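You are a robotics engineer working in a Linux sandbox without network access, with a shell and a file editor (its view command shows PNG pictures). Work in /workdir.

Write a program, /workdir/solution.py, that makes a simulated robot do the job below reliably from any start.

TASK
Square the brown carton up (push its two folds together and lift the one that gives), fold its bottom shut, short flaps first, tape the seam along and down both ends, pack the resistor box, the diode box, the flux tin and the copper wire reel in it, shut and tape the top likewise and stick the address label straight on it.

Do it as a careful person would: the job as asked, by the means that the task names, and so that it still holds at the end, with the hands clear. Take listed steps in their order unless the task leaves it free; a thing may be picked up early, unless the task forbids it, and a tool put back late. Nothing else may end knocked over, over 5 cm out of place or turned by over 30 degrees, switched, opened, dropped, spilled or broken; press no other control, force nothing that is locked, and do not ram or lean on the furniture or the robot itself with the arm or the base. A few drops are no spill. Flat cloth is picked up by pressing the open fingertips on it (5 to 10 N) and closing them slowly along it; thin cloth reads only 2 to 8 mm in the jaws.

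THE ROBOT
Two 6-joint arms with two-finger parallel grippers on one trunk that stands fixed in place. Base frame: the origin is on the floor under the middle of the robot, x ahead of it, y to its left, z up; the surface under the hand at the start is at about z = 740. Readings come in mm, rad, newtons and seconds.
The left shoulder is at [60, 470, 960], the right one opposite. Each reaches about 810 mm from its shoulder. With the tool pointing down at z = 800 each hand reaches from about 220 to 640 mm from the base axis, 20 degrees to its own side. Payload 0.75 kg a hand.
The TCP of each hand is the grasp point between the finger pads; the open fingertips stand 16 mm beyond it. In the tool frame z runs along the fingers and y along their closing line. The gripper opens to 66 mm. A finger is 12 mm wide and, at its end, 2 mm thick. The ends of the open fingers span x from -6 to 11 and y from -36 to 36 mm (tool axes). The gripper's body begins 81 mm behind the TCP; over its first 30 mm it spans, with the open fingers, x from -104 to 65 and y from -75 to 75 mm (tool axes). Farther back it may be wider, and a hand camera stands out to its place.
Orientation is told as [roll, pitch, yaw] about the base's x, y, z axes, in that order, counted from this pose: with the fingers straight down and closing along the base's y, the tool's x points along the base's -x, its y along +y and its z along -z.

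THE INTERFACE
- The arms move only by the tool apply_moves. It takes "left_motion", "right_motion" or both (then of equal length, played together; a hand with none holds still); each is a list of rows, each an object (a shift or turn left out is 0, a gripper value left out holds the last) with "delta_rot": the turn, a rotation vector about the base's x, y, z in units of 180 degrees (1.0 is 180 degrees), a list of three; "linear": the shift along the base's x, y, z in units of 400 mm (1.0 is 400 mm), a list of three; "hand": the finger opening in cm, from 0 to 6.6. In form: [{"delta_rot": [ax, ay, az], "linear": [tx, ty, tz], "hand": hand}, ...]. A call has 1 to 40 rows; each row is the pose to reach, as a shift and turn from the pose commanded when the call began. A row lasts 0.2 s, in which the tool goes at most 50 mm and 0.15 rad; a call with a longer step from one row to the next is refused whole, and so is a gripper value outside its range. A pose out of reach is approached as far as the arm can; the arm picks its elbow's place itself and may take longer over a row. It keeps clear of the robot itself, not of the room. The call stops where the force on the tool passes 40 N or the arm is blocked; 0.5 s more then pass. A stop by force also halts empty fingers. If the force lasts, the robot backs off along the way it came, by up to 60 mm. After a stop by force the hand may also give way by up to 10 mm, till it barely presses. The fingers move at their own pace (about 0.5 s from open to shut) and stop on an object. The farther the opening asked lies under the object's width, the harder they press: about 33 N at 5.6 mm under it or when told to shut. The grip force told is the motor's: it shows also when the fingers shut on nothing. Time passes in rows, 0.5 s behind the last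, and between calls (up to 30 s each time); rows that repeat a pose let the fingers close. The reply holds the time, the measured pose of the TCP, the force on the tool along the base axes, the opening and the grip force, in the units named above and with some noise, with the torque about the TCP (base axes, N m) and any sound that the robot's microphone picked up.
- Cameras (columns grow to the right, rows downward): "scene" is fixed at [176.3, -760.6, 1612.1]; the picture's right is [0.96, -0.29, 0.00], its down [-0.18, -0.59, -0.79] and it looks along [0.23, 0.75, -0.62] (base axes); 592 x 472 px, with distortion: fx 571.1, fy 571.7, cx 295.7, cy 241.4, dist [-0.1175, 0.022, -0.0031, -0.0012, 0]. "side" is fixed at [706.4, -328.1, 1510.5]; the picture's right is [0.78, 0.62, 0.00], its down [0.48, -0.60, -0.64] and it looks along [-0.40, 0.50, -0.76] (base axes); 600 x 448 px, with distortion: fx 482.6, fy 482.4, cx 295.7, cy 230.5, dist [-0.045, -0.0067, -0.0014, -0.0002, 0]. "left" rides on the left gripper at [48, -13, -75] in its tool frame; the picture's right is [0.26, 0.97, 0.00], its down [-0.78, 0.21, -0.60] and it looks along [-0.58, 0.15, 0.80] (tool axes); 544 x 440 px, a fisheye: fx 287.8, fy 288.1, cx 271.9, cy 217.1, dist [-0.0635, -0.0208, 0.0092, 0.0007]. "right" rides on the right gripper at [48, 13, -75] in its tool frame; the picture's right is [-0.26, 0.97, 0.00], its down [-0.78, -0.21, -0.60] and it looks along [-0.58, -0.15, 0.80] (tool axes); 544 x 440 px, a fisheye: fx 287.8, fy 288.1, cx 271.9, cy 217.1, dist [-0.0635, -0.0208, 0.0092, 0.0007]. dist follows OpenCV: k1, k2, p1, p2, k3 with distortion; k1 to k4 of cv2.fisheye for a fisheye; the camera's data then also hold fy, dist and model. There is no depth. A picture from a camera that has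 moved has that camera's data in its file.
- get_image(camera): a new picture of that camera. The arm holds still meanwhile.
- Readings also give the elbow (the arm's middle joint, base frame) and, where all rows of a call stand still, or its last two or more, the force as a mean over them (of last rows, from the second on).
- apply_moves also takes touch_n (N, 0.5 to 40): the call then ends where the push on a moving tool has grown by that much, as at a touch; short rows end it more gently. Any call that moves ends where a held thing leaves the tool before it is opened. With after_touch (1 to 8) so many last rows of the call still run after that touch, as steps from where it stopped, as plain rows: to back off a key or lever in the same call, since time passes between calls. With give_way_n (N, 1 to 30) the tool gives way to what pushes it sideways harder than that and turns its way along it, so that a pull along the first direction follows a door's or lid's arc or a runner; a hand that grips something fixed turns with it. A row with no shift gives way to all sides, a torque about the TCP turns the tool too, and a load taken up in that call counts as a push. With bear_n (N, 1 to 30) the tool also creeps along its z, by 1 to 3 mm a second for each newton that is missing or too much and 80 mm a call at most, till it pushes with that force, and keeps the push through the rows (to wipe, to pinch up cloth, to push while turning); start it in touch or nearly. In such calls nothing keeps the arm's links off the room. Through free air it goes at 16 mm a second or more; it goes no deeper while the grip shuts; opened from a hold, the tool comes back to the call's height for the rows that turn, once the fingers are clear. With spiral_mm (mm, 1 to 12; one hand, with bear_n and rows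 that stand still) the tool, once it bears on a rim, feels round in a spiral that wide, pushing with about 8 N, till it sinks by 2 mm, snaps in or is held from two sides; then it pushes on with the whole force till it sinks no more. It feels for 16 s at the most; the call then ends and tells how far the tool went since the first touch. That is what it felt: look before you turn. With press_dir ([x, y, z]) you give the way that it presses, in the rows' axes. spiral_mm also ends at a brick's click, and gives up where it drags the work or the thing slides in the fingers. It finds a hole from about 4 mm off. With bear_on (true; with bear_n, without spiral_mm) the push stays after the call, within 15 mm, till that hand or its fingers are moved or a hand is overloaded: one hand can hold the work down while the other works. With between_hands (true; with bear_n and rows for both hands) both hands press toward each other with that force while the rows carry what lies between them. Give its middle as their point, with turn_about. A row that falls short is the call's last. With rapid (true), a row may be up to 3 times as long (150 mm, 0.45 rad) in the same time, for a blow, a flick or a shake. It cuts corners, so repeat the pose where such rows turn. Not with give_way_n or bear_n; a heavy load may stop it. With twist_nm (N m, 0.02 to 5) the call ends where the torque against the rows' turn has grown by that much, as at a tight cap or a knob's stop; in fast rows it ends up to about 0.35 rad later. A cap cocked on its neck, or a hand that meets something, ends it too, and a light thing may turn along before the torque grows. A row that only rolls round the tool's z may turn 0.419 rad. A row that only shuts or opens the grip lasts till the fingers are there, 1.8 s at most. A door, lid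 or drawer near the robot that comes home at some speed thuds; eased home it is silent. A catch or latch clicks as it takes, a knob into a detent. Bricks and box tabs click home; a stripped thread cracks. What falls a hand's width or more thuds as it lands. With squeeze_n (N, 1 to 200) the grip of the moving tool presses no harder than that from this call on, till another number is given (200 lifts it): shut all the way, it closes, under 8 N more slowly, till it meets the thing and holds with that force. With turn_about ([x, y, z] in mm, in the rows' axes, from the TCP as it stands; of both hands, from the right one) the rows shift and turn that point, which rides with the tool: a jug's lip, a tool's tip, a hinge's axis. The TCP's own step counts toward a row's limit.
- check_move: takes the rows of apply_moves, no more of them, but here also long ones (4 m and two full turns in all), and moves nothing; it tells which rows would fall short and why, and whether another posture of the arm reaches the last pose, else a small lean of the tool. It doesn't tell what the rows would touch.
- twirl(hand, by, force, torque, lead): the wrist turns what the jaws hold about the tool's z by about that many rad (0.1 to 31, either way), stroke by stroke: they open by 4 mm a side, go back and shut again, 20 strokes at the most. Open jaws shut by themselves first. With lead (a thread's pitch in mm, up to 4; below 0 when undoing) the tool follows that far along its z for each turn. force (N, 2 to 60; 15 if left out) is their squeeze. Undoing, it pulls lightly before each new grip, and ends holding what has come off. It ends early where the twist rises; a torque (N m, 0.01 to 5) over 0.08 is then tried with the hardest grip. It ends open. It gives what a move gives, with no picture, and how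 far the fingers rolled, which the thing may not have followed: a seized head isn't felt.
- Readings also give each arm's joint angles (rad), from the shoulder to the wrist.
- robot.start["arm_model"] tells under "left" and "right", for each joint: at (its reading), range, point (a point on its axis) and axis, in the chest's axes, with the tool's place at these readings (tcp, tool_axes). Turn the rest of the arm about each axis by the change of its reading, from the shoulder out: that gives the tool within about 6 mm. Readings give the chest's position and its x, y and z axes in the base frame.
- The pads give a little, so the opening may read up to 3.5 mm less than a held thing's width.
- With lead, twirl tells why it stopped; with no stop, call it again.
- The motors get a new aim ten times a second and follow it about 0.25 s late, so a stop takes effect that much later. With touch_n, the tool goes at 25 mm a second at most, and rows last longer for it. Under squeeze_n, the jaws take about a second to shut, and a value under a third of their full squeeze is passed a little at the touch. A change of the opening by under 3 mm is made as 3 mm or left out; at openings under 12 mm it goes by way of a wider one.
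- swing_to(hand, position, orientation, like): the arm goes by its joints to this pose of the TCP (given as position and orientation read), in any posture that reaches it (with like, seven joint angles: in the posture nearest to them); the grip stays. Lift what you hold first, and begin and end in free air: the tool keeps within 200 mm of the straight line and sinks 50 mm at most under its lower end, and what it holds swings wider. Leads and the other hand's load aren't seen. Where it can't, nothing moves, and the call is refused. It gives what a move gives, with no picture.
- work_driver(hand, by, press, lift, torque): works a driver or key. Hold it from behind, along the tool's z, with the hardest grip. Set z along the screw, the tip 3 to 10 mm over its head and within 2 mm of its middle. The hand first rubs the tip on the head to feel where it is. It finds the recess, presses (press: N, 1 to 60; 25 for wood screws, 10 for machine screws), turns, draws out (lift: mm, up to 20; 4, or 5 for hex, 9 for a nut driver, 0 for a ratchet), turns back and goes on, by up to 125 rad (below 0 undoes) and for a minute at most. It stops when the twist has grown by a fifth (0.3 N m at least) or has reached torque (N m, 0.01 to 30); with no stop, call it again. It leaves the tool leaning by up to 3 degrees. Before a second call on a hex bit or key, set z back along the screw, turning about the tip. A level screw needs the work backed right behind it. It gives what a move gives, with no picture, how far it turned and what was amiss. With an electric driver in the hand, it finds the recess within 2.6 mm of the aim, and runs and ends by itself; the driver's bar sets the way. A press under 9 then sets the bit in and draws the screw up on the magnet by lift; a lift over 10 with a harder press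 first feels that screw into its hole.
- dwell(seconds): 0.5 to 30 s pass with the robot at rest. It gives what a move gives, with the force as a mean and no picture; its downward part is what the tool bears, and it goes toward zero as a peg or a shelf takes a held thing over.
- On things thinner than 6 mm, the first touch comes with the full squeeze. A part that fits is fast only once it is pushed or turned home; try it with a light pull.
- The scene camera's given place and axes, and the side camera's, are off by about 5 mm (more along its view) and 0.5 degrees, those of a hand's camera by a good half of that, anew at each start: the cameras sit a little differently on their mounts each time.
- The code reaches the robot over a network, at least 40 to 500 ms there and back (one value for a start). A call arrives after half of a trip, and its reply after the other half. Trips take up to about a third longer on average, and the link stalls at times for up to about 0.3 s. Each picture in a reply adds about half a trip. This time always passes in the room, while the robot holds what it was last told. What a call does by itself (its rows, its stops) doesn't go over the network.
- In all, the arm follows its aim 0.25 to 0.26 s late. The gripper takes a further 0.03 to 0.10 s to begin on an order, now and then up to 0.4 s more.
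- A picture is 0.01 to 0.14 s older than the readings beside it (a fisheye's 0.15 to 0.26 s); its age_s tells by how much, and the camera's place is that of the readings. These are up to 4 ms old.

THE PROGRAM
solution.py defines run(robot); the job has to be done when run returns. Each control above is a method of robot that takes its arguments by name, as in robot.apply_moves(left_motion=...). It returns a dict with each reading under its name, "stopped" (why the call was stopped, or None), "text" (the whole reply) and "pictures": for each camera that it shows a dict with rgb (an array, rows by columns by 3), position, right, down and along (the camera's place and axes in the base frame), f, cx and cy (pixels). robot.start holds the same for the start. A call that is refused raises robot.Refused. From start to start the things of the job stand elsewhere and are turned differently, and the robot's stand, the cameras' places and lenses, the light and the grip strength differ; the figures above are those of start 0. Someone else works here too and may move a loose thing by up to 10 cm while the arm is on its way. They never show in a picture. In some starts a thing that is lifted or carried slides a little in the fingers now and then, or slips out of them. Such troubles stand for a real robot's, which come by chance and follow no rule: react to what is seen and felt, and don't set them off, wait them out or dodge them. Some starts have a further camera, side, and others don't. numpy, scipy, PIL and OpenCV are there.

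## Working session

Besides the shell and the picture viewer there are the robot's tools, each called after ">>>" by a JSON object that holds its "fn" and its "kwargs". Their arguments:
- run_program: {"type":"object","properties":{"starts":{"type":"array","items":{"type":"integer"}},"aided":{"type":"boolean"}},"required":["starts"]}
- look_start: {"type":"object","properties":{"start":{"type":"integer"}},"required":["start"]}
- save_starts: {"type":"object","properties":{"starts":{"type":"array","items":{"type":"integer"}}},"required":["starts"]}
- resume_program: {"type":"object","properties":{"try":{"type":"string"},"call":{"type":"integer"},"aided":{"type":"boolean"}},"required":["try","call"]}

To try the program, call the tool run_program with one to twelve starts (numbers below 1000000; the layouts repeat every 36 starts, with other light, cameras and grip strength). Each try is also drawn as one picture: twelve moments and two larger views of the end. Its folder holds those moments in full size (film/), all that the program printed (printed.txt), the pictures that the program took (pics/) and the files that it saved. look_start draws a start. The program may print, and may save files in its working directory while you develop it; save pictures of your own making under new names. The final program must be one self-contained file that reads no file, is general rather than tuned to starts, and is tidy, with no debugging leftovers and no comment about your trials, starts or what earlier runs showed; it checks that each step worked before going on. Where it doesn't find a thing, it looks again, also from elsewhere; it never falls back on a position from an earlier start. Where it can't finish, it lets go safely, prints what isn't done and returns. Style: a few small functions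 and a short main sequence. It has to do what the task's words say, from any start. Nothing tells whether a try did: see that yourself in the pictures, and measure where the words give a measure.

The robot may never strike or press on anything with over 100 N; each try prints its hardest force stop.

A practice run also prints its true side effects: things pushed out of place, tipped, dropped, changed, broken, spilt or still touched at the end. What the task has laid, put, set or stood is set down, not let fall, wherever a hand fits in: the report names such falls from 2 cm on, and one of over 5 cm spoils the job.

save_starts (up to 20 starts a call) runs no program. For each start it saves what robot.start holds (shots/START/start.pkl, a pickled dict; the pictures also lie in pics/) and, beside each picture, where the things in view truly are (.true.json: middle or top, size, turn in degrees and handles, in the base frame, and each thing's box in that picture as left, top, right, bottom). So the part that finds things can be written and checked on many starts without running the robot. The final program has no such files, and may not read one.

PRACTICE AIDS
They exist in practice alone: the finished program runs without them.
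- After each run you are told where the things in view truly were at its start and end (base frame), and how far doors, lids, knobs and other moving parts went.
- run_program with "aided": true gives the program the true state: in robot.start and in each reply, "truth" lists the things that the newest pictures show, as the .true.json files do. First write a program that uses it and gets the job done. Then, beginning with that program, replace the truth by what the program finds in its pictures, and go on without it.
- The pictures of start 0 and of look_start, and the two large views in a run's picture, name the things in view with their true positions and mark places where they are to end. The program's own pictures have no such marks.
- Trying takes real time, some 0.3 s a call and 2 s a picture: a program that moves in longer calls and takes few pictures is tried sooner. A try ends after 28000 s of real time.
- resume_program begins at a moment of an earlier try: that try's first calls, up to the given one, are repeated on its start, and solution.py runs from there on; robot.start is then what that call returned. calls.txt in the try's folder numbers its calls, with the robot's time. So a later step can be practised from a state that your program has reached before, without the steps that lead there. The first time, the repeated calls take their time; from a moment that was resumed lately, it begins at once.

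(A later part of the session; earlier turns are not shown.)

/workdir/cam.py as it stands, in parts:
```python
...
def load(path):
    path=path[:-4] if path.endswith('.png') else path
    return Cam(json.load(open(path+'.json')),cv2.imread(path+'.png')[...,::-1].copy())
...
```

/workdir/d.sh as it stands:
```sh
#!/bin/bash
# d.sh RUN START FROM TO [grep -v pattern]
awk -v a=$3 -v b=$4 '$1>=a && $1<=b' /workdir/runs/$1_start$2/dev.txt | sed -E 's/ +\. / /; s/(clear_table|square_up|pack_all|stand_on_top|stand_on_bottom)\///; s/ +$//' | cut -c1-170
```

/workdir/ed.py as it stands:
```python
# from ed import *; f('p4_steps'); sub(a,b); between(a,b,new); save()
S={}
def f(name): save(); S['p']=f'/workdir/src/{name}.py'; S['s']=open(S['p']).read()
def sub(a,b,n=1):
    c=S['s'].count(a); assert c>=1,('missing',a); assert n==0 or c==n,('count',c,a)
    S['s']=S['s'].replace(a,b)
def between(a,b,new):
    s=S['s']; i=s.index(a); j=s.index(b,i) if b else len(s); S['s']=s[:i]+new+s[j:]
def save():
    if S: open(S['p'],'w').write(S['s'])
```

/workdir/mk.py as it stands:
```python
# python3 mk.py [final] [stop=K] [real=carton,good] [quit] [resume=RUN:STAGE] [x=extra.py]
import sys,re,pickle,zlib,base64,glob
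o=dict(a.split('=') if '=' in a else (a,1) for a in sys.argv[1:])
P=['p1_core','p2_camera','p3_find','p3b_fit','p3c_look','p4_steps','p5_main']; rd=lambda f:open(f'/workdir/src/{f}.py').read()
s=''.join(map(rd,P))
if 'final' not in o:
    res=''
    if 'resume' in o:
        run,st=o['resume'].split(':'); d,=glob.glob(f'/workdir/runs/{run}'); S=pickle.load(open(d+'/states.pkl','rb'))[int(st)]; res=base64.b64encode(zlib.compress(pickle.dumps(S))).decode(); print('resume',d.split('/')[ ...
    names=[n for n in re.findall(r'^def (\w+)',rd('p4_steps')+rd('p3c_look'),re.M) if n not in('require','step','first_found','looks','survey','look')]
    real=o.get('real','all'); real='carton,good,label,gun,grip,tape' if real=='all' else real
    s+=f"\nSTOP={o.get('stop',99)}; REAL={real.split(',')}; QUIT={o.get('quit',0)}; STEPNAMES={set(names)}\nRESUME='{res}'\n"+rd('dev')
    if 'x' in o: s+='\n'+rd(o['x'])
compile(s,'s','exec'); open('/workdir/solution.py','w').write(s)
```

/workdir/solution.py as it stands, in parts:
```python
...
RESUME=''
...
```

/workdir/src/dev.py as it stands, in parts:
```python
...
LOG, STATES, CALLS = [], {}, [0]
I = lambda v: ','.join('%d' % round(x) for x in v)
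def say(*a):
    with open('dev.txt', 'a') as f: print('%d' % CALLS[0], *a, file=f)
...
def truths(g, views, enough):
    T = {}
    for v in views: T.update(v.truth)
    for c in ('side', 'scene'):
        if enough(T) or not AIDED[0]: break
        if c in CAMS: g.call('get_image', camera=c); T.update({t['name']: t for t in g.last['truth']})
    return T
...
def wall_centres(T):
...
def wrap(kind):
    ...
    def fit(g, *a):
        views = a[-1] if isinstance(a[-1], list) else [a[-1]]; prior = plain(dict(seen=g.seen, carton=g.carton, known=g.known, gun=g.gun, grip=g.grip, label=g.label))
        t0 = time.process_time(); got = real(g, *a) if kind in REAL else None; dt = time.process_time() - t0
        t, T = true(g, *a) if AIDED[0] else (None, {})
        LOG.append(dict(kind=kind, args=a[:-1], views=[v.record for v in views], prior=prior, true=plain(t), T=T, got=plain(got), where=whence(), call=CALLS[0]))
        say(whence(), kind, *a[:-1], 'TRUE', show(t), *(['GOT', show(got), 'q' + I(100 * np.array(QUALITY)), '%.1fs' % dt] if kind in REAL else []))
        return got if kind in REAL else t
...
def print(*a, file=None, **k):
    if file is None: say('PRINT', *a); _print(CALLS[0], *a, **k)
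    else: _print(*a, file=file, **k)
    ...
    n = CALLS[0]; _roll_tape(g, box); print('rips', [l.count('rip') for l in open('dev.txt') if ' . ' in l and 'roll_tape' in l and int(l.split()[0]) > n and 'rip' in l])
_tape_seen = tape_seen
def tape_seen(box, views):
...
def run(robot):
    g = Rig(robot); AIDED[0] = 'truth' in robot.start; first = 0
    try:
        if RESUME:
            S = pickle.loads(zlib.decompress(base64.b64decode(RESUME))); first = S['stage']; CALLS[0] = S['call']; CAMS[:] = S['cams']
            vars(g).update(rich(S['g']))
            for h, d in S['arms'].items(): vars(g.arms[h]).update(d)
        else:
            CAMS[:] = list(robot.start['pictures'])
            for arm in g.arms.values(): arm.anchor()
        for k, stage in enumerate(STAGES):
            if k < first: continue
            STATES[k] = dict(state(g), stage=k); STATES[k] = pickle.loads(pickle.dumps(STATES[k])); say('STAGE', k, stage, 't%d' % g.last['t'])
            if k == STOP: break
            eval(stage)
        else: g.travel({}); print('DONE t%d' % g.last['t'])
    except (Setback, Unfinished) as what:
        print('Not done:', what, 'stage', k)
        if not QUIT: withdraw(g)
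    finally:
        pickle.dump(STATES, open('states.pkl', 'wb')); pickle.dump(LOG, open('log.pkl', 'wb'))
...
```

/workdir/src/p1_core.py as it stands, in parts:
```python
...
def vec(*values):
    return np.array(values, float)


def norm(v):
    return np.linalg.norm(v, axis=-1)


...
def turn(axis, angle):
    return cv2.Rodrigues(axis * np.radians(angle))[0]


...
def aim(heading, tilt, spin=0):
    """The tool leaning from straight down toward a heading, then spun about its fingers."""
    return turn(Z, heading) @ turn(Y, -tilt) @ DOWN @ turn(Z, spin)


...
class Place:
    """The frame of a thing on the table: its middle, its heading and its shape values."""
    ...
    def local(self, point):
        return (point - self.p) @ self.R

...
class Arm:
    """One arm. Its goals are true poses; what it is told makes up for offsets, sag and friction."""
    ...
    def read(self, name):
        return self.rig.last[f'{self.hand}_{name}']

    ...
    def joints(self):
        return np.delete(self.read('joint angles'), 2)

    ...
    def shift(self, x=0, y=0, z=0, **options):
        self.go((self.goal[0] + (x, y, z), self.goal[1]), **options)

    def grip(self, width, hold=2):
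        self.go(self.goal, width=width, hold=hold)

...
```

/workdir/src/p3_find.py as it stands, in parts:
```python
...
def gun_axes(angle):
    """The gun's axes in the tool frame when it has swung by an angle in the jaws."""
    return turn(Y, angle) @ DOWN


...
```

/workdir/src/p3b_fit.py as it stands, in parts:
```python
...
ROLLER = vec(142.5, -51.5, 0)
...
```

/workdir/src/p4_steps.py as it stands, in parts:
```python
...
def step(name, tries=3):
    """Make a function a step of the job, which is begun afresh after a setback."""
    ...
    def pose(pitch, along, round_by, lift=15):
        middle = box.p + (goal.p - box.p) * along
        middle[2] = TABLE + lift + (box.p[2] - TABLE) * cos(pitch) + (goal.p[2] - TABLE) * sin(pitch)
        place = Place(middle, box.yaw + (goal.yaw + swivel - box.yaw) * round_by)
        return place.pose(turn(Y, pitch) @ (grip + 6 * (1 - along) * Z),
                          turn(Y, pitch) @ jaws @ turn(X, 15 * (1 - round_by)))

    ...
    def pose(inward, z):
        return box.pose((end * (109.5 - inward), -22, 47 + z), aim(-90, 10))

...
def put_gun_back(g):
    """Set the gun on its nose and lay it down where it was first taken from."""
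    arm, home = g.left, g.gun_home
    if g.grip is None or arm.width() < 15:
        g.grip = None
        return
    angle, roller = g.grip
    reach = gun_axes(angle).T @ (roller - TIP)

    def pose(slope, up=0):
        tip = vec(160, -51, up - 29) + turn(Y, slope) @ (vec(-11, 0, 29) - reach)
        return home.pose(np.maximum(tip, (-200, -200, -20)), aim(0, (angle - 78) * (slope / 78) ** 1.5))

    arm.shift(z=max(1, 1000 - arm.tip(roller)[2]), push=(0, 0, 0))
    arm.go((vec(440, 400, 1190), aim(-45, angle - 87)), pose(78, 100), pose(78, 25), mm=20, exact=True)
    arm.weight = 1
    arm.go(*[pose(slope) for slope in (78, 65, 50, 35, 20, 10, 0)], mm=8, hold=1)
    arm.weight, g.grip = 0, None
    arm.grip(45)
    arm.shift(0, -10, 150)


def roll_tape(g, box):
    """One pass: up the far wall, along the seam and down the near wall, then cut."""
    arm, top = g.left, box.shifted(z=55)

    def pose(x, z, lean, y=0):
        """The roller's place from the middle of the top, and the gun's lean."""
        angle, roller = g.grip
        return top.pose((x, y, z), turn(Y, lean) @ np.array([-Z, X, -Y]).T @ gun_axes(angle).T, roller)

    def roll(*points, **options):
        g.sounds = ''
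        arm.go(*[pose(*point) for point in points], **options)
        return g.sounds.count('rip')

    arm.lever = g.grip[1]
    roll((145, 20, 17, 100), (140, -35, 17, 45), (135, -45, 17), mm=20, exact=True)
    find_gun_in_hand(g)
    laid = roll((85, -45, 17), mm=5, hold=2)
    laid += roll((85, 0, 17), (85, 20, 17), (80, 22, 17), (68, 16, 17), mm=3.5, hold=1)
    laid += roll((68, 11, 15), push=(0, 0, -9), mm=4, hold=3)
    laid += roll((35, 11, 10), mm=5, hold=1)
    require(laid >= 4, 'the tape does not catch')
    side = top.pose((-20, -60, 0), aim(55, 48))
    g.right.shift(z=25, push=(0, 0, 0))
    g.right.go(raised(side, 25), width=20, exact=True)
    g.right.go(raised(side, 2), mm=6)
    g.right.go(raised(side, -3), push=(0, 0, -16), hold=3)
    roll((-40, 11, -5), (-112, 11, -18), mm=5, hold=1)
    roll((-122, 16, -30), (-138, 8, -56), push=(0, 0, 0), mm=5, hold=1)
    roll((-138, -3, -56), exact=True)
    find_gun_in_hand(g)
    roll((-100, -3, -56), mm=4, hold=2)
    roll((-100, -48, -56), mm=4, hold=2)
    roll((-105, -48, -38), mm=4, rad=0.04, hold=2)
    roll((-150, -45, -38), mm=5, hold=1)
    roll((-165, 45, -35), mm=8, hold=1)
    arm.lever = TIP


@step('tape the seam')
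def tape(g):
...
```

View /workdir/v/a.png

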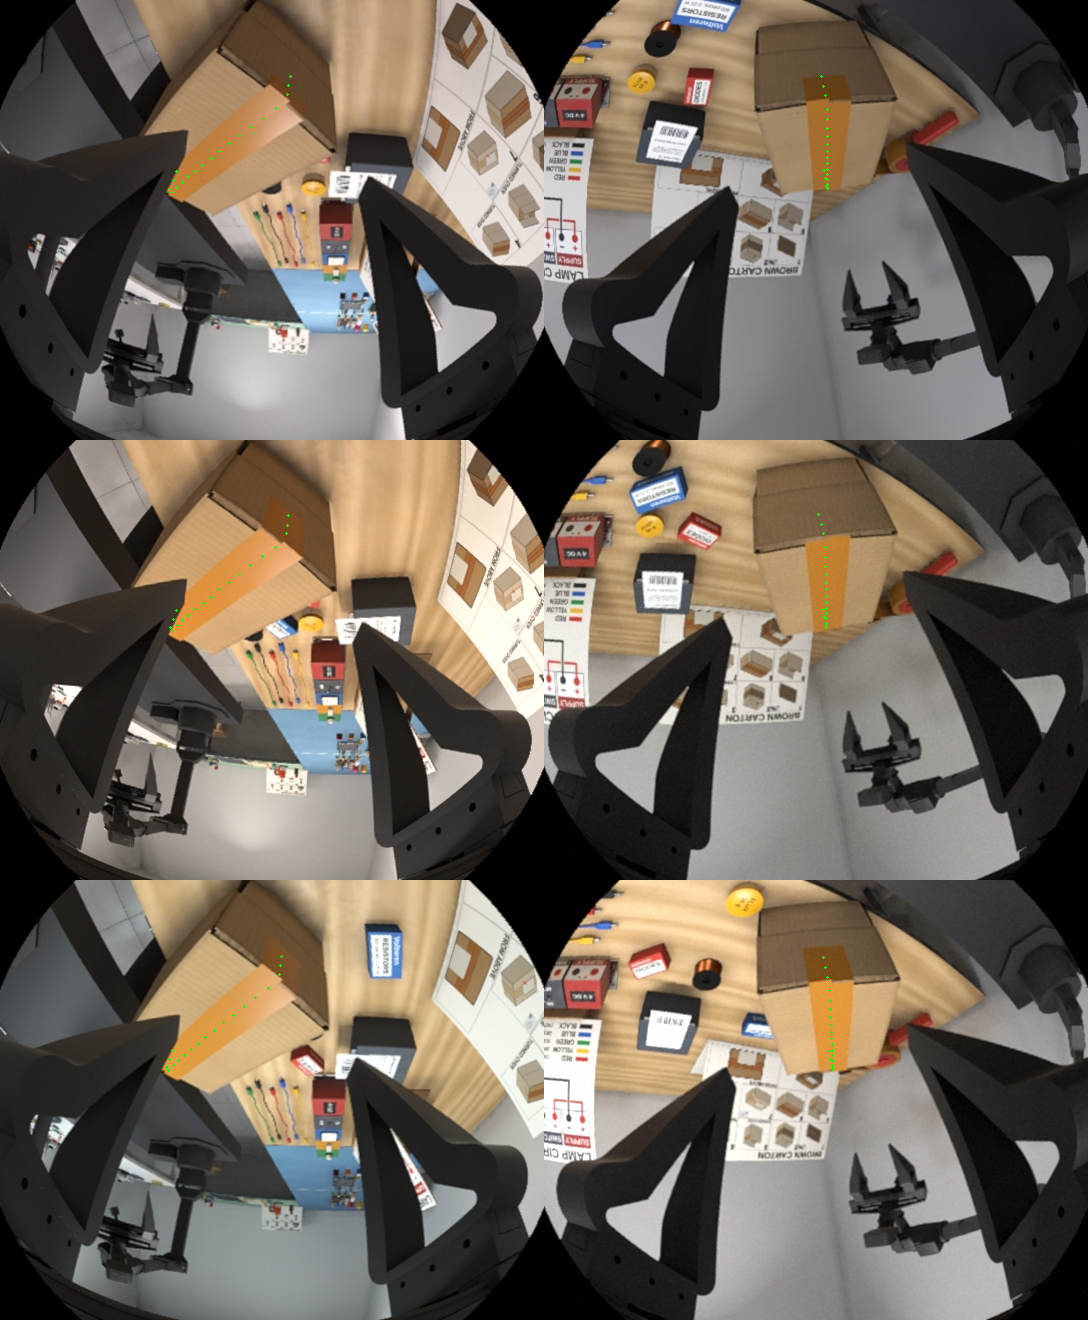

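```bash
cd /workdir; python3 - <<'E'
from ed import *
f('p4_steps')
between("    def pose(slope, up=0):\n        tip = vec(160","    arm.weight, g.grip = 0, None",'''    def pose(slope, up=0):
        tip = vec(160, -51, up - 29) + turn(Y, slope) @ (vec(-11, 0, 29) - reach)
        return home.pose(np.maximum(tip, (-200, -200, -20)), aim(0, (angle - 76) * min(1, slope / 50)))

    arm.shift(z=max(1, 1000 - arm.tip(roller)[2]), push=(0, 0, 0))
    arm.go((vec(440, 400, 1190), aim(-45, angle - 87)), pose(76, 100), pose(76, 25), mm=20, exact=True)
    arm.weight = 1
    arm.go(pose(76, -4), mm=6, hold=2)
    arm.go(*[pose(slope, -4 * (slope > 40)) for slope in (70, 60, 50, 35, 20, 10, 0)], mm=8, hold=1)
''')
f('dev')
sub("_tape_seen = tape_seen",'''_go = Arm.go
def trace(g, want):
    T = truths(g, [], lambda T: 'red tape gun' in T and len(wall_centres(T)[1]) == 4); t = T.get('red tape gun'); a, C = wall_centres(T)
    if not t or len(C) < 4: return say('TRACE none')
    c = sum(C.values()) / 4; u = C['left'] - C['right']; yaw = (np.degrees(np.arctan2(u[1], u[0])) + 65) % 180 - 65; top = Place(c + 55 * Z, yaw)
    d = vec(*t['centre']) - t['handles'][0]; d /= norm(d); y = g.left.pose()[1][:, 1]; z = np.cross(d, y); z /= norm(z); z *= np.sign(z @ g.left.pose()[1] @ gun_axes(g.grip[0])[:, 2])
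    G = np.c_[d, np.cross(z, d), z] @ turn(Z, -10.4); r = top.local(t['centre'] + G @ ROLLER); A = top.R.T @ G
    say('TRACE want', I(want), 'roller', I(r), 'axis x%.0f z%.0f' % (np.degrees(A[0, 2]), np.degrees(A[2, 2])), 'lean %.0f' % np.degrees(np.arctan2(-A[0, 0], -A[2, 0])), 'box', I(c[:2]), '%.1f' % yaw, 'gy%d t%d' % (t['yaw'], t['tilt']),
        'flaps', I([T[k]['now'] for k in T if ('front' in k or 'back' in k) and 'flap' in k and T[k]['centre'][2] > c[2]]), g.sounds.replace('heard:', ''))
def go(self, *poses, **k):
    f = sys._getframe(1); _go(self, *poses, **k)
    if TRACE and f.f_code.co_name == 'roll': s = self.rig.sounds; trace(self.rig, f.f_locals['points'][-1]); self.rig.sounds = s
Arm.go = go
_tape_seen = tape_seen''')
sub("S = pickle.loads(zlib.decompress(base64.b64decode(RESUME)));","S = min(pickle.loads(zlib.decompress(base64.b64decode(RESUME))), key=lambda S: sum(norm(d['q'] - d['offsets'] - g.arms[h].joints()) for h, d in S['arms'].items()) + abs(S.get('t', g.last['t']) - g.last['t']) / 100);")
sub("call=CALLS[0])\n_roll","call=CALLS[0], t=g.last['t'])\n_roll")
save()
s=open('mk.py').read()
a=s.index("        run,st=o['resume']"); b=s.index("    names=[")
s=s[:a]+"""        SS=[]
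        for one in o['resume'].split(','):
            run,st=one.split(':')
            for d in sorted(glob.glob(f'/workdir/runs/{run}')):
                S=pickle.load(open(d+'/states.pkl','rb')).get(int(st))
                if S: SS.append(S); print('resume',d.split('/')[-1],'call',S['call'])
        res=base64.b64encode(zlib.compress(pickle.dumps(SS))).decode()
"""+s[b:]
s=s.replace("; STEPNAMES","; TRACE={o.get('trace',0)}; STEPNAMES")
open('mk.py','w').write(s)
E
cat > src/x3.py <<'E'
_src = open(__file__).read() if False else None
E
python3 - <<'E'
import re
s=open('/workdir/src/p4_steps.py').read()
a=s.index('def roll_tape'); b=s.index("@step('tape the seam')")
t=s[a:b]
t=t.replace("laid += roll((85, 0, 17), (85, 20, 17), (80, 22, 17), (68, 16, 17), mm=3.5, hold=1)","for z in (-30, -15, 0): laid += roll((85, z, 17), mm=3.5)\n    laid += roll((85, 20, 17), (80, 22, 17), (68, 16, 17), mm=3.5, hold=1)")
t=t.replace("roll((-100, -48, -56), mm=4, hold=2)","for z in (-18, -33, -48): roll((-100, z, -56), mm=4, hold=1)").replace("laid >= 4","laid >= 1")
open('/workdir/src/x3.py','w').write(t)
E
python3 mk.py quit=1 stop=8 trace=1 x=x3 resume='090_start[1-6]:7'
```

```text
resume 090_start1 call 294
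resume 090_start2 call 303
resume 090_start3 call 264
resume 090_start4 call 269
resume 090_start5 call 277
resume 090_start6 call 288
```

>>> {"fn": "resume_program", "kwargs": {"try": "090_start3", "call": 264, "aided": true}}

```text
start 3: the program ran to its end; ended at 698 s after 114 calls; force stops 0; side effects: none; picture: runs/091_start3/film.png
truly, at the start (base frame, mm): resistor box middle [330.0, 1.0, 755.0], turned -151.0 degrees; brown carton inside top [414.0, 334.0, 818.0], turned -96.0 degrees; diode box middle [479.0, 17.0, 754.0], turned -110.0 degrees; flux tin middle [473.0, -76.0, 753.0], turned 138.0 degrees; copper wire reel middle [341.0, -102.0, 756.0], turned 139.0 degrees; address label middle [584.0, -27.0, 815.0], turned -84.0 degrees; brown carton left bottom flap middle [377.0, 373.0, 748.0], turned to 0.0 degrees (shut 90.0, open 0.0); brown carton front bottom flap middle [370.0, 339.0, 742.0], turned to 0.0 degrees (shut 90.0, open 0.0); brown carton left wall middle [462.0, 364.0, 748.0], turned to 2.0 degrees (shut 90.0, open 0.0); brown carton back bottom flap middle [354.0, 190.0, 751.0], turned to 0.0 degrees (shut 90.0, open 0.0); brown carton back wall middle [442.0, 180.0, 751.0], turned to 178.0 degrees (shut 90.0, open 0.0); brown carton right bottom flap middle [354.0, 155.0, 744.0], turned to -0.0 degrees (shut 90.0, open 0.0); brown carton left top flap middle [546.0, 356.0, 748.0], turned to 0.0 degrees (shut 90.0, open 0.0); brown carton right wall middle [438.0, 145.0, 744.0], turned to 2.0 degrees (shut 90.0, open 0.0); brown carton front top flap middle [546.0, 320.0, 742.0], turned to 0.0 degrees (shut 90.0, open 0.0); brown carton back top flap middle [530.0, 171.0, 751.0], turned to 0.0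 degrees (shut 90.0, open 0.0)
truly, at the end (base frame, mm): brown carton middle [427.0, 119.0, 866.0], turned 34.0 degrees; resistor box middle [401.0, -76.0, 755.0], turned -61.0 degrees; brown carton inside top [383.0, 182.0, 911.0], turned 34.0 degrees; diode box middle [479.0, 17.0, 754.0], turned -110.0 degrees; flux tin middle [473.0, -76.0, 753.0], turned 138.0 degrees; copper wire reel middle [340.0, -102.0, 756.0], turned 139.0 degrees; address label middle [584.0, -27.0, 815.0], turned -84.0 degrees; brown carton right bottom flap middle [447.0, 227.0, 907.0], turned to 99.8 degrees (shut 90.0, open 0.0); brown carton right wall middle [479.0, 247.0, 866.0], turned to 87.4 degrees (shut 90.0, open 0.0); brown carton back bottom flap middle [367.0, 218.0, 917.0], turned to 90.3 degrees (shut 90.0, open 0.0); brown carton front bottom flap middle [405.0, 151.0, 917.0], turned to 90.5 degrees (shut 90.0, open 0.0); brown carton left bottom flap middle [326.0, 141.0, 907.0], turned to 99.1 degrees (shut 90.0, open 0.0); brown carton back wall middle [346.0, 250.0, 866.0], turned to 92.6 degrees (shut 90.0, open 0.0); brown carton left wall middle [294.0, 122.0, 866.0], turned to 87.4 degrees (shut 90.0, open 0.0); brown carton right top flap middle [479.0, 247.0, 782.0], turned to 0.0 degrees (shut 90.0, open 0.0); brown carton back top flap middle [346.0, 250.0, 778.0], turned to -0.6 degrees (shut 90.0, open 0.0)
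truly, parts that move: brown carton left bottom flap turns from 90 (shut) to 0 (open) degrees: 0 at the start, 0 to 170.4 on the way, 99.1 at the end; brown carton front bottom flap turns from 90 (shut) to 0 (open) degrees: 0 at the start, -1.5 to 90.6 on the way, 90.5 at the end; brown carton left wall turns from 90 (shut) to 0 (open) degrees: 2 at the start, 2 to 135 on the way, 87.4 at the end; brown carton back bottom flap turns from 90 (shut) to 0 (open) degrees: 0 at the start, -7.7 to 90.6 on the way, 90.3 at the end; brown carton back wall turns from 90 (shut) to 0 (open) degrees: 178 at the start, 45 to 178 on the way, 92.6 at the end; brown carton right bottom flap turns from 90 (shut) to 0 (open) degrees: -0 at the start, -0 to 166.7 on the way, 99.8 at the end; brown carton left top flap turns from 90 (shut) to 0 (open) degrees: 0 at the start, 0 to 0 on the way, 0 at the end; brown carton right wall turns from 90 (shut) to 0 (open) degrees: 2 at the start, 2 to 135 on the way, 87.4 at the end
378 bare []
```

>>> {"fn": "resume_program", "kwargs": {"try": "090_start5", "call": 277, "aided": true}}

```text
start 5: the program ran to its end; ended at 790 s after 118 calls; force stops 0; side effects: none; picture: runs/092_start5/film.png
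truly, at the start (base frame, mm): resistor box middle [307.0, 37.0, 755.0], turned -112.0 degrees; brown carton inside top [440.0, 340.0, 818.0], turned -86.0 degrees; diode box middle [459.0, 19.0, 754.0], turned -171.0 degrees; flux tin middle [458.0, -86.0, 753.0], turned 157.0 degrees; copper wire reel middle [367.0, -68.0, 756.0], turned -128.0 degrees; address label middle [551.0, -7.0, 815.0], turned -94.0 degrees; brown carton left bottom flap middle [397.0, 373.0, 748.0], turned to 0.0 degrees (shut 90.0, open 0.0); brown carton front bottom flap middle [396.0, 337.0, 742.0], turned to 0.0 degrees (shut 90.0, open 0.0); brown carton left wall middle [482.0, 378.0, 748.0], turned to 2.0 degrees (shut 90.0, open 0.0); red tape gun middle [439.0, 554.0, 769.0], turned 1.0 degrees; black banana plug middle [329.0, -191.0, 746.0], turned 90.0 degrees; brown carton back bottom flap middle [406.0, 188.0, 751.0], turned to 0.0 degrees (shut 90.0, open 0.0); blue banana plug middle [391.0, -188.0, 746.0], turned 90.0 degrees; green banana plug middle [298.0, -224.0, 746.0], turned 90.0 degrees; brown carton left top flap middle [567.0, 384.0, 748.0], turned to 0.0 degrees (shut 90.0, open 0.0); red banana plug middle [360.0, -226.0, 746.0], turned 90.0 degrees
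truly, at the end (base frame, mm): brown carton middle [414.0, 130.0, 866.0], turned 35.0 degrees; resistor box middle [304.0, -22.0, 755.0], turned -90.0 degrees; brown carton inside top [371.0, 193.0, 911.0], turned 35.0 degrees; diode box middle [459.0, 19.0, 754.0], turned -171.0 degrees; flux tin middle [458.0, -86.0, 753.0], turned 157.0 degrees; copper wire reel middle [367.0, -68.0, 756.0], turned -128.0 degrees; address label middle [551.0, -7.0, 815.0], turned -94.0 degrees; brown carton right bottom flap middle [433.0, 239.0, 907.0], turned to 99.7 degrees (shut 90.0, open 0.0); brown carton back bottom flap middle [354.0, 228.0, 917.0], turned to 90.3 degrees (shut 90.0, open 0.0); brown carton right wall middle [465.0, 259.0, 866.0], turned to 87.4 degrees (shut 90.0, open 0.0); brown carton back wall middle [332.0, 260.0, 866.0], turned to 92.6 degrees (shut 90.0, open 0.0); brown carton front bottom flap middle [393.0, 161.0, 917.0], turned to 90.6 degrees (shut 90.0, open 0.0); brown carton left bottom flap middle [313.0, 151.0, 906.0], turned to 101.5 degrees (shut 90.0, open 0.0); brown carton left wall middle [281.0, 131.0, 866.0], turned to 87.4 degrees (shut 90.0, open 0.0); brown carton right top flap middle [465.0, 259.0, 782.0], turned to 0.0 degrees (shut 90.0, open 0.0); brown carton back top flap middle [332.0, 260.0, 778.0], turned to 0.1 degrees (shut 90.0, open 0.0)
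truly, parts that move: brown carton left bottom flap turns from 90 (shut) to 0 (open) degrees: 0 at the start, 0 to 170.4 on the way, 101.5 at the end; brown carton front bottom flap turns from 90 (shut) to 0 (open) degrees: 0 at the start, -1.5 to 90.6 on the way, 90.6 at the end; brown carton left wall turns from 90 (shut) to 0 (open) degrees: 2 at the start, 2 to 135 on the way, 87.4 at the end; brown carton back bottom flap turns from 90 (shut) to 0 (open) degrees: 0 at the start, -5.8 to 90.6 on the way, 90.3 at the end; brown carton left top flap turns from 90 (shut) to 0 (open) degrees: 0 at the start, 0 to 0 on the way, 0 at the end; brown carton right wall turns from 90 (shut) to 0 (open) degrees: 2 at the start, 2 to 135 on the way, 87.4 at the end; brown carton back wall turns from 90 (shut) to 0 (open) degrees: 178 at the start, 45 to 178 on the way, 92.6 at the end; brown carton back top flap turns from 90 (shut) to 0 (open) degrees: 0 at the start, -2.3 to 1.8 on the way, 0.1 at the end
395 bare [16 17 18]
395 tape the seam: the tape does not cover the seam and both ends
395 Not done: QUIT stage 7
```

>>> {"fn": "resume_program", "kwargs": {"try": "090_start1", "call": 294, "aided": true}}

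```text
start 1: the program ran to its end; ended at 832 s after 97 calls; force stops 0; side effects: pc gun is still touched; picture: runs/093_start1/film.png
truly, at the start (base frame, mm): resistor box middle [595.0, 183.0, 755.0], turned -86.0 degrees; brown carton inside top [376.0, 333.0, 818.0], turned -88.0 degrees; diode box middle [393.0, -93.0, 754.0], turned -174.0 degrees; flux tin middle [307.0, 23.0, 753.0], turned -7.0 degrees; copper wire reel middle [471.0, 22.0, 756.0], turned -63.0 degrees; address label middle [575.0, -29.0, 815.0], turned -92.0 degrees; brown carton left bottom flap middle [335.0, 367.0, 748.0], turned to 0.0 degrees (shut 90.0, open 0.0); brown carton front bottom flap middle [332.0, 332.0, 742.0], turned to 0.0 degrees (shut 90.0, open 0.0); brown carton left wall middle [420.0, 370.0, 748.0], turned to 2.0 degrees (shut 90.0, open 0.0); wiring chart middle [687.0, -390.0, 894.0], turned -90.0 degrees; brown carton left top flap middle [505.0, 372.0, 748.0], turned to 0.0 degrees (shut 90.0, open 0.0); brown carton front top flap middle [510.0, 337.0, 742.0], turned to 0.0 degrees (shut 90.0, open 0.0); brown carton back bottom flap middle [336.0, 182.0, 751.0], turned to 0.0 degrees (shut 90.0, open 0.0); brown carton back wall middle [425.0, 185.0, 751.0], turned to 178.0 degrees (shut 90.0, open 0.0); red tape gun middle [498.0, 543.0, 769.0], turned -2.0 degrees; brown carton right bottom flap middle [341.0, 147.0, 744.0], turned to -0.0 degrees (shut 90.0, open 0.0)
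truly, at the end (base frame, mm): brown carton middle [415.0, 119.0, 866.0], turned 36.0 degrees; resistor box middle [595.0, 183.0, 755.0], turned -86.0 degrees; brown carton inside top [371.0, 181.0, 911.0], turned 36.0 degrees; diode box middle [460.0, -90.0, 754.0], turned 120.0 degrees; flux tin middle [307.0, 23.0, 753.0], turned -7.0 degrees; copper wire reel middle [471.0, 22.0, 756.0], turned -63.0 degrees; address label middle [575.0, -29.0, 815.0], turned -92.0 degrees; red tape gun middle [202.0, 53.0, 1127.0], turned 35.0 degrees; black banana plug middle [329.0, -192.0, 746.0], turned 90.0 degrees; green banana plug middle [298.0, -225.0, 746.0], turned 90.0 degrees; red banana plug middle [360.0, -227.0, 746.0], turned 90.0 degrees; blue banana plug middle [391.0, -189.0, 746.0], turned 90.0 degrees; yellow banana plug middle [422.0, -223.0, 746.0], turned 90.0 degrees; brown carton left wall middle [282.0, 118.0, 866.0], turned to 87.4 degrees (shut 90.0, open 0.0); brown carton left bottom flap middle [314.0, 138.0, 907.0], turned to 99.7 degrees (shut 90.0, open 0.0); brown carton front bottom flap middle [393.0, 150.0, 917.0], turned to 90.5 degrees (shut 90.0, open 0.0)
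truly, parts that move: brown carton left bottom flap turns from 90 (shut) to 0 (open) degrees: 0 at the start, 0 to 165.2 on the way, 99.7 at the end; brown carton front bottom flap turns from 90 (shut) to 0 (open) degrees: 0 at the start, -1.5 to 90.6 on the way, 90.5 at the end; brown carton left wall turns from 90 (shut) to 0 (open) degrees: 2 at the start, 2 to 135 on the way, 87.4 at the end; brown carton left top flap turns from 90 (shut) to 0 (open) degrees: 0 at the start, 0 to 0 on the way, 0 at the end; brown carton front top flap turns from 90 (shut) to 0 (open) degrees: 0 at the start, -0.9 to 3.2 on the way, 1.8 at the end; brown carton back bottom flap turns from 90 (shut) to 0 (open) degrees: 0 at the start, -7.5 to 90.6 on the way, 90.3 at the end; brown carton back wall turns from 90 (shut) to 0 (open) degrees: 178 at the start, 45 to 178 on the way, 92.6 at the end; brown carton right bottom flap turns from 90 (shut) to 0 (open) degrees: -0 at the start, -0 to 168.5 on the way, 101.2 at the end
391 tape the seam: a pose was out of reach
391 Not done: QUIT stage 7
```

```bash
cd /workdir; for d in runs/09[1-3]*; do echo $d; grep -E "TRACE|PRINT" $d/dev.txt | sed 's/TRACE want //' | cut -c1-140; done
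```

```text
runs/091_start3
308 135,-45,17 roller 133,2,-52 axis x0 z-0 lean 17 box 388,182 34.0 gy-146 t90 flaps 90,91 
312 85,-45,17 roller 124,-1,-69 axis x1 z1 lean 10 box 388,182 34.0 gy-139 t89 flaps 90,91 
314 85,-30,17 roller 125,1,-51 axis x-0 z1 lean 9 box 388,182 34.0 gy-137 t89 flaps 90,91  rip
316 85,-15,17 roller 126,-1,-36 axis x0 z1 lean 8 box 388,182 34.0 gy-137 t89 flaps 90,91  rip
318 85,0,17 roller 125,0,-21 axis x0 z1 lean 9 box 388,182 33.9 gy-137 t89 flaps 90,91  rip
320 68,16,17 roller 70,-7,8 axis x1 z1 lean 16 box 388,182 34.0 gy-140 t89 flaps 90,91  rip
322 68,11,15 roller 58,-6,8 axis x2 z1 lean 18 box 388,182 34.0 gy-140 t89 flaps 90,91  rip
324 35,11,10 roller 25,-5,8 axis x2 z1 lean 13 box 388,182 33.9 gy-137 t88 flaps 90,91  rip, rip
332 -112,11,-18 roller -102,-7,8 axis x-0 z1 lean -19 box 386,183 34.3 gy30 t89 flaps 90,91  rip, rip, rip, rip, rip rip, rip
334 -138,8,-56 roller -136,-10,2 axis x-1 z2 lean -55 box 387,183 34.3 gy32 t89 flaps 90,90 
340 -138,-3,-56 roller -137,-12,-9 axis x-2 z1 lean -55 box 387,183 34.3 gy32 t89 flaps 90,90 
344 -100,-3,-56 roller -125,-7,-28 axis x-1 z1 lean -49 box 387,183 34.1 gy33 t91 flaps 90,90 
346 -100,-18,-56 roller -126,-8,-43 axis x-1 z1 lean -49 box 387,183 34.1 gy33 t91 flaps 90,90  rip
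348 -100,-33,-56 roller -126,-8,-59 axis x-1 z1 lean -49 box 388,183 34.3 gy33 t91 flaps 90,90 
350 -100,-48,-56 roller -126,-4,-73 axis x-0 z1 lean -49 box 388,183 34.3 gy33 t91 flaps 90,90 
352 -105,-48,-38 roller -134,-7,-65 axis x-1 z1 lean -32 box 388,183 34.3 gy33 t90 flaps 90,90 
354 -150,-45,-38 roller -171,-5,-61 axis x-0 z1 lean -32 box 388,183 34.3 gy34 t91 flaps 90,90 
356 -165,45,-35 roller -189,-5,30 axis x0 z1 lean -29 box 388,183 34.3 gy34 t90 flaps 90,90  snap
378 PRINT bare []
runs/092_start5
319 135,-45,17 roller 135,-4,-47 axis x-0 z2 lean 17 box 374,193 35.0 gy-141 t89 flaps 91,91 
323 85,-45,17 roller 126,-2,-62 axis x-1 z2 lean 9 box 374,193 35.0 gy-132 t88 flaps 91,91 
325 85,-30,17 roller 124,-1,-48 axis x-1 z2 lean 9 box 374,193 35.0 gy-132 t88 flaps 91,91  rip
327 85,-15,17 roller 126,1,-33 axis x-1 z1 lean 8 box 374,193 35.0 gy-133 t88 flaps 91,91  rip
329 85,0,17 roller 124,-2,-17 axis x-1 z2 lean 9 box 374,193 35.0 gy-132 t88 flaps 91,91  rip
331 68,16,17 roller 70,-4,8 axis x0 z1 lean 16 box 374,193 35.0 gy-139 t88 flaps 91,91  rip
333 68,11,15 roller 63,-4,9 axis x1 z2 lean 16 box 374,193 35.0 gy-137 t88 flaps 91,91  rip
335 35,11,10 roller 29,-4,8 axis x0 z2 lean 12 box 374,193 35.0 gy-134 t88 flaps 91,91  rip, rip
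343 -112,11,-18 roller -100,-2,7 axis x-1 z1 lean -20 box 373,195 34.8 gy31 t89 flaps 91,91  rip, rip, rip, rip, rip rip, rip
345 -138,8,-56 roller -138,-3,1 axis x-1 z1 lean -55 box 373,195 34.8 gy33 t89 flaps 91,90 
349 -138,-3,-56 roller -136,-8,-5 axis x-2 z1 lean -56 box 373,195 34.8 gy33 t89 flaps 91,90 
353 -100,-3,-56 roller -125,-3,-23 axis x-2 z0 lean -50 box 373,195 34.8 gy33 t91 flaps 91,90 
355 -100,-18,-56 roller -127,-6,-40 axis x-2 z1 lean -49 box 373,195 34.8 gy33 t91 flaps 91,90 
357 -100,-33,-56 roller -125,-4,-55 axis x-1 z1 lean -50 box 373,195 34.8 gy34 t91 flaps 91,90 
359 -100,-48,-56 roller -126,-1,-72 axis x-1 z0 lean -49 box 374,195 35.0 gy34 t91 flaps 91,90 
361 -105,-48,-38 roller -133,-4,-62 axis x-2 z1 lean -32 box 374,195 35.0 gy32 t90 flaps 91,90 
363 -150,-45,-38 roller -173,-3,-58 axis x-1 z1 lean -32 box 373,195 34.8 gy34 t90 flaps 91,90 
365 -165,45,-35 roller -188,-2,33 axis x-1 z1 lean -29 box 373,195 34.8 gy33 t90 flaps 91,90 
395 PRINT bare [16 17 18]
395 PRINT tape the seam: the tape does not cover the seam and both ends
395 PRINT Not done: QUIT stage 7
runs/093_start1
337 135,-45,17 roller 134,2,-45 axis x0 z1 lean 17 box 374,182 35.7 gy-141 t89 flaps 91,91 
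341 85,-45,17 roller 125,-3,-59 axis x1 z2 lean 9 box 374,182 35.7 gy-131 t88 flaps 91,91 
343 85,-30,17 roller 124,-1,-44 axis x0 z2 lean 9 box 374,182 35.7 gy-131 t88 flaps 91,91  rip
345 85,-15,17 roller 126,0,-30 axis x0 z2 lean 8 box 374,182 35.7 gy-131 t88 flaps 91,91  rip
347 85,0,17 roller 125,0,-15 axis x-0 z1 lean 8 box 374,182 35.9 gy-131 t88 flaps 91,91  rip
349 68,16,17 roller 73,-6,10 axis x1 z2 lean 15 box 374,182 35.7 gy-136 t88 flaps 91,91  rip
351 68,11,15 roller 68,-6,9 axis x2 z2 lean 15 box 374,182 35.7 gy-135 t88 flaps 91,91  rip
353 35,11,10 roller 35,-6,8 axis x1 z2 lean 10 box 374,182 35.9 gy-132 t88 flaps 91,91  rip
364 -112,11,-18 roller -108,-9,8 axis x0 z2 lean -19 box 373,183 35.5 gy31 t88 flaps 90,91  rip, rip, rip, rip, rip, rip rip, rip
366 -138,8,-56 roller -136,-10,5 axis x-0 z2 lean -55 box 373,183 35.5 gy34 t88 flaps 90,90 
370 -138,-3,-56 roller -137,-11,-9 axis x-1 z1 lean -55 box 373,183 35.5 gy34 t89 flaps 90,90 
374 -100,-3,-56 roller -126,-6,-26 axis x-1 z1 lean -49 box 373,183 35.5 gy35 t91 flaps 90,90  rip
376 -100,-18,-56 roller -126,-5,-39 axis x0 z1 lean -49 box 373,183 35.5 gy35 t90 flaps 90,90 
378 -100,-33,-56 roller -127,-5,-56 axis x-0 z1 lean -49 box 373,183 35.5 gy35 t90 flaps 90,90  rip
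380 -100,-48,-56 roller -126,-5,-71 axis x-0 z1 lean -49 box 374,183 35.7 gy35 t90 flaps 90,90 
382 -105,-48,-38 roller -134,-4,-62 axis x0 z0 lean -32 box 374,183 35.7 gy36 t91 flaps 90,90 
384 -150,-45,-38 roller -176,-4,-57 axis x0 z0 lean -32 box 374,183 35.7 gy35 t90 flaps 90,90 
386 -165,45,-35 roller -191,-5,34 axis x1 z1 lean -29 box 374,183 35.7 gy35 t90 flaps 90,90  snap
391 PRINT tape the seam: a pose was out of reach
391 PRINT Not done: QUIT stage 7
```

```bash
cd /workdir; ./d.sh 093 1 386 392; tail -3 runs/093_start1/calls.txt | cut -c1-400; ./d.sh 090 3 300 309; ./d.sh 091 3 358 367; ./d.sh 092 5 368 376; ./d.sh 090 4 396 410|grep -v take_gun; ls -l --time-style=full-iso runs/090_start1/solution.py runs/09[0-3]*/film.png | awk '{print $7,$9}'
```

```text
386 TRACE want -165,45,-35 roller -191,-5,34 axis x1 z1 lean -29 box 374,183 35.7 gy35 t90 flaps 90,90  snap
387 tape t824 r 399,94,980 e0,-1,-2 F5,7,0 w20
388 tape t828 r 301,-168,1020 e-1,-2,0 F3,3,2 w20
389 tape/put_gun_back t829 l 161,18,1204 e0,-1,5 F0,4,-7 w23  left hand out of reach, approached as far as the arm can: row 2 (row 2: joint 5 at its end (1 is at the shou
390 tape/put_gun_back t830 l 161,19,1207 e-1,-1,-3 F0,-3,-2 w23
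391 tape/put_gun_back t831 r 301,-169,1020 e-1,0,0 F2,2,1 w20
391 PRINT tape the seam: a pose was out of reach
391 PRINT Not done: QUIT stage 7
389 829.6 s apply_moves
390 830.8 s swing_to
391 831.9 s swing_to
301 tape/roll_tape/find_gun_in_hand grip TRUE a125 132,-29,213 GOT a124 131,-34,206 q127 0.3s
302 tape/roll_tape t579 l 542,300,1083 e-6,-9,4 F15,2,-1 w23
303 tape/roll_tape t585 l 529,295,1155 e-7,-14,-6 F17,4,8 w23  heard: rip, rip, rip
304 tape/roll_tape t587 l 527,293,1131 e-11,-16,15 F16,4,1 w23  heard: rip
305 tape/roll_tape t590 l 490,269,1136 e-17,-21,17 F17,4,1 w26
306 tape/roll_tape t591 r 369,179,952 e-1,1,-4 F0,0,-3 w66
307 tape/roll_tape t593 r 402,125,948 e0,0,-2 F-6,-8,0 w20
308 tape/roll_tape t594 r 401,126,946 e1,-1,0 F-7,-7,-1 w20
309 tape/roll_tape t595 r 402,127,928 e0,-2,-4 F4,5,10 w20
358 tape t656 r 299,-171,1016 e0,1,4 F4,4,2 w20
359 tape/put_gun_back t657 l 158,31,1208 e0,-1,1 F0,8,-11 w23
360 tape/put_gun_back t666 l 581,551,1010 e0,-1,-1 F1,0,-1 w22
361 tape/put_gun_back t667 l 581,550,1008 e0,-1,1 F1,2,-2 w22
362 tape/put_gun_back t669 l 582,549,987 e-1,1,-7 F0,0,8 w22
363 tape/put_gun_back t677 l 375,532,795 e-4,-1,-27 F-6,0,1 w22
364 tape/put_gun_back t679 l 370,531,767 e-1,0,1 F-5,-1,0 w22
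365 tape/put_gun_back t680 l 370,531,767 e-1,0,1 F-4,-1,2 w45
366 tape/put_gun_back t682 l 368,524,913 e1,-2,5 F-1,0,-4 w45
367 tape/untaped/find_carton t685 l 336,366,1096 e-1,0,5 F1,0,-3 w66
368 tape/put_gun_back t735 l 152,33,1212 e0,-2,1 F1,9,-11 w23  heard: snap
369 tape/put_gun_back t744 l 574,532,1012 e0,-3,1 F1,0,-1 w22
370 tape/put_gun_back t745 l 574,530,1010 e0,-2,2 F-2,1,-3 w22
371 tape/put_gun_back t746 l 573,528,1008 e1,0,4 F5,1,-5 w22
372 tape/put_gun_back t747 l 575,529,1012 e0,0,0 F0,1,-8 w22
373 tape/put_gun_back t749 l 575,528,985 e-1,1,-2 F1,0,5 w22
374 tape/put_gun_back t758 l 361,534,798 e-3,-2,-26 F-4,-1,0 w22
375 tape/put_gun_back t760 l 356,534,769 e0,-1,3 F-5,0,-1 w22
376 tape/put_gun_back t761 l 355,533,769 e0,-1,3 F-4,0,2 w45
402 tape/roll_tape t755 l 573,324,1092 e0,1,-2 F-10,1,-8 w22
403 tape/roll_tape t756 l 572,325,1088 e1,0,2 F2,0,-2 w22
404 tape/roll_tape t757 l 572,326,1090 e0,-1,0 F-8,1,-8 w22
406 tape/roll_tape/find_gun_in_hand grip TRUE a122 132,-35,210 GOT a123 132,-35,210 q133 0.2s
407 tape/roll_tape t762 l 538,303,1090 e-5,-8,0 F13,1,0 w23
408 tape/roll_tape t768 l 520,285,1151 e-1,1,0 F5,-1,-3 w22
409 tape/roll_tape t769 l 513,284,1149 e0,-3,1 F10,-1,8 w22  heard: rip
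410 tape/roll_tape t772 l 472,253,1156 e-1,-4,1 F7,-2,9 w22  heard: rip, rip
410 PRINT tape the seam: the tape does not catch
00:00:00.000000000 runs/090_start1/film.png
04:58:00.276518956 runs/090_start1/solution.py
00:00:00.000000000 runs/090_start2/film.png
00:00:00.000000000 runs/090_start3/film.png
00:00:00.000000000 runs/090_start4/film.png
00:00:00.000000000 runs/090_start5/film.png
00:00:00.000000000 runs/090_start6/film.png
00:00:00.000000000 runs/091_start3/film.png
00:00:00.000000000 runs/092_start5/film.png
00:00:00.000000000 runs/093_start1/film.png
```

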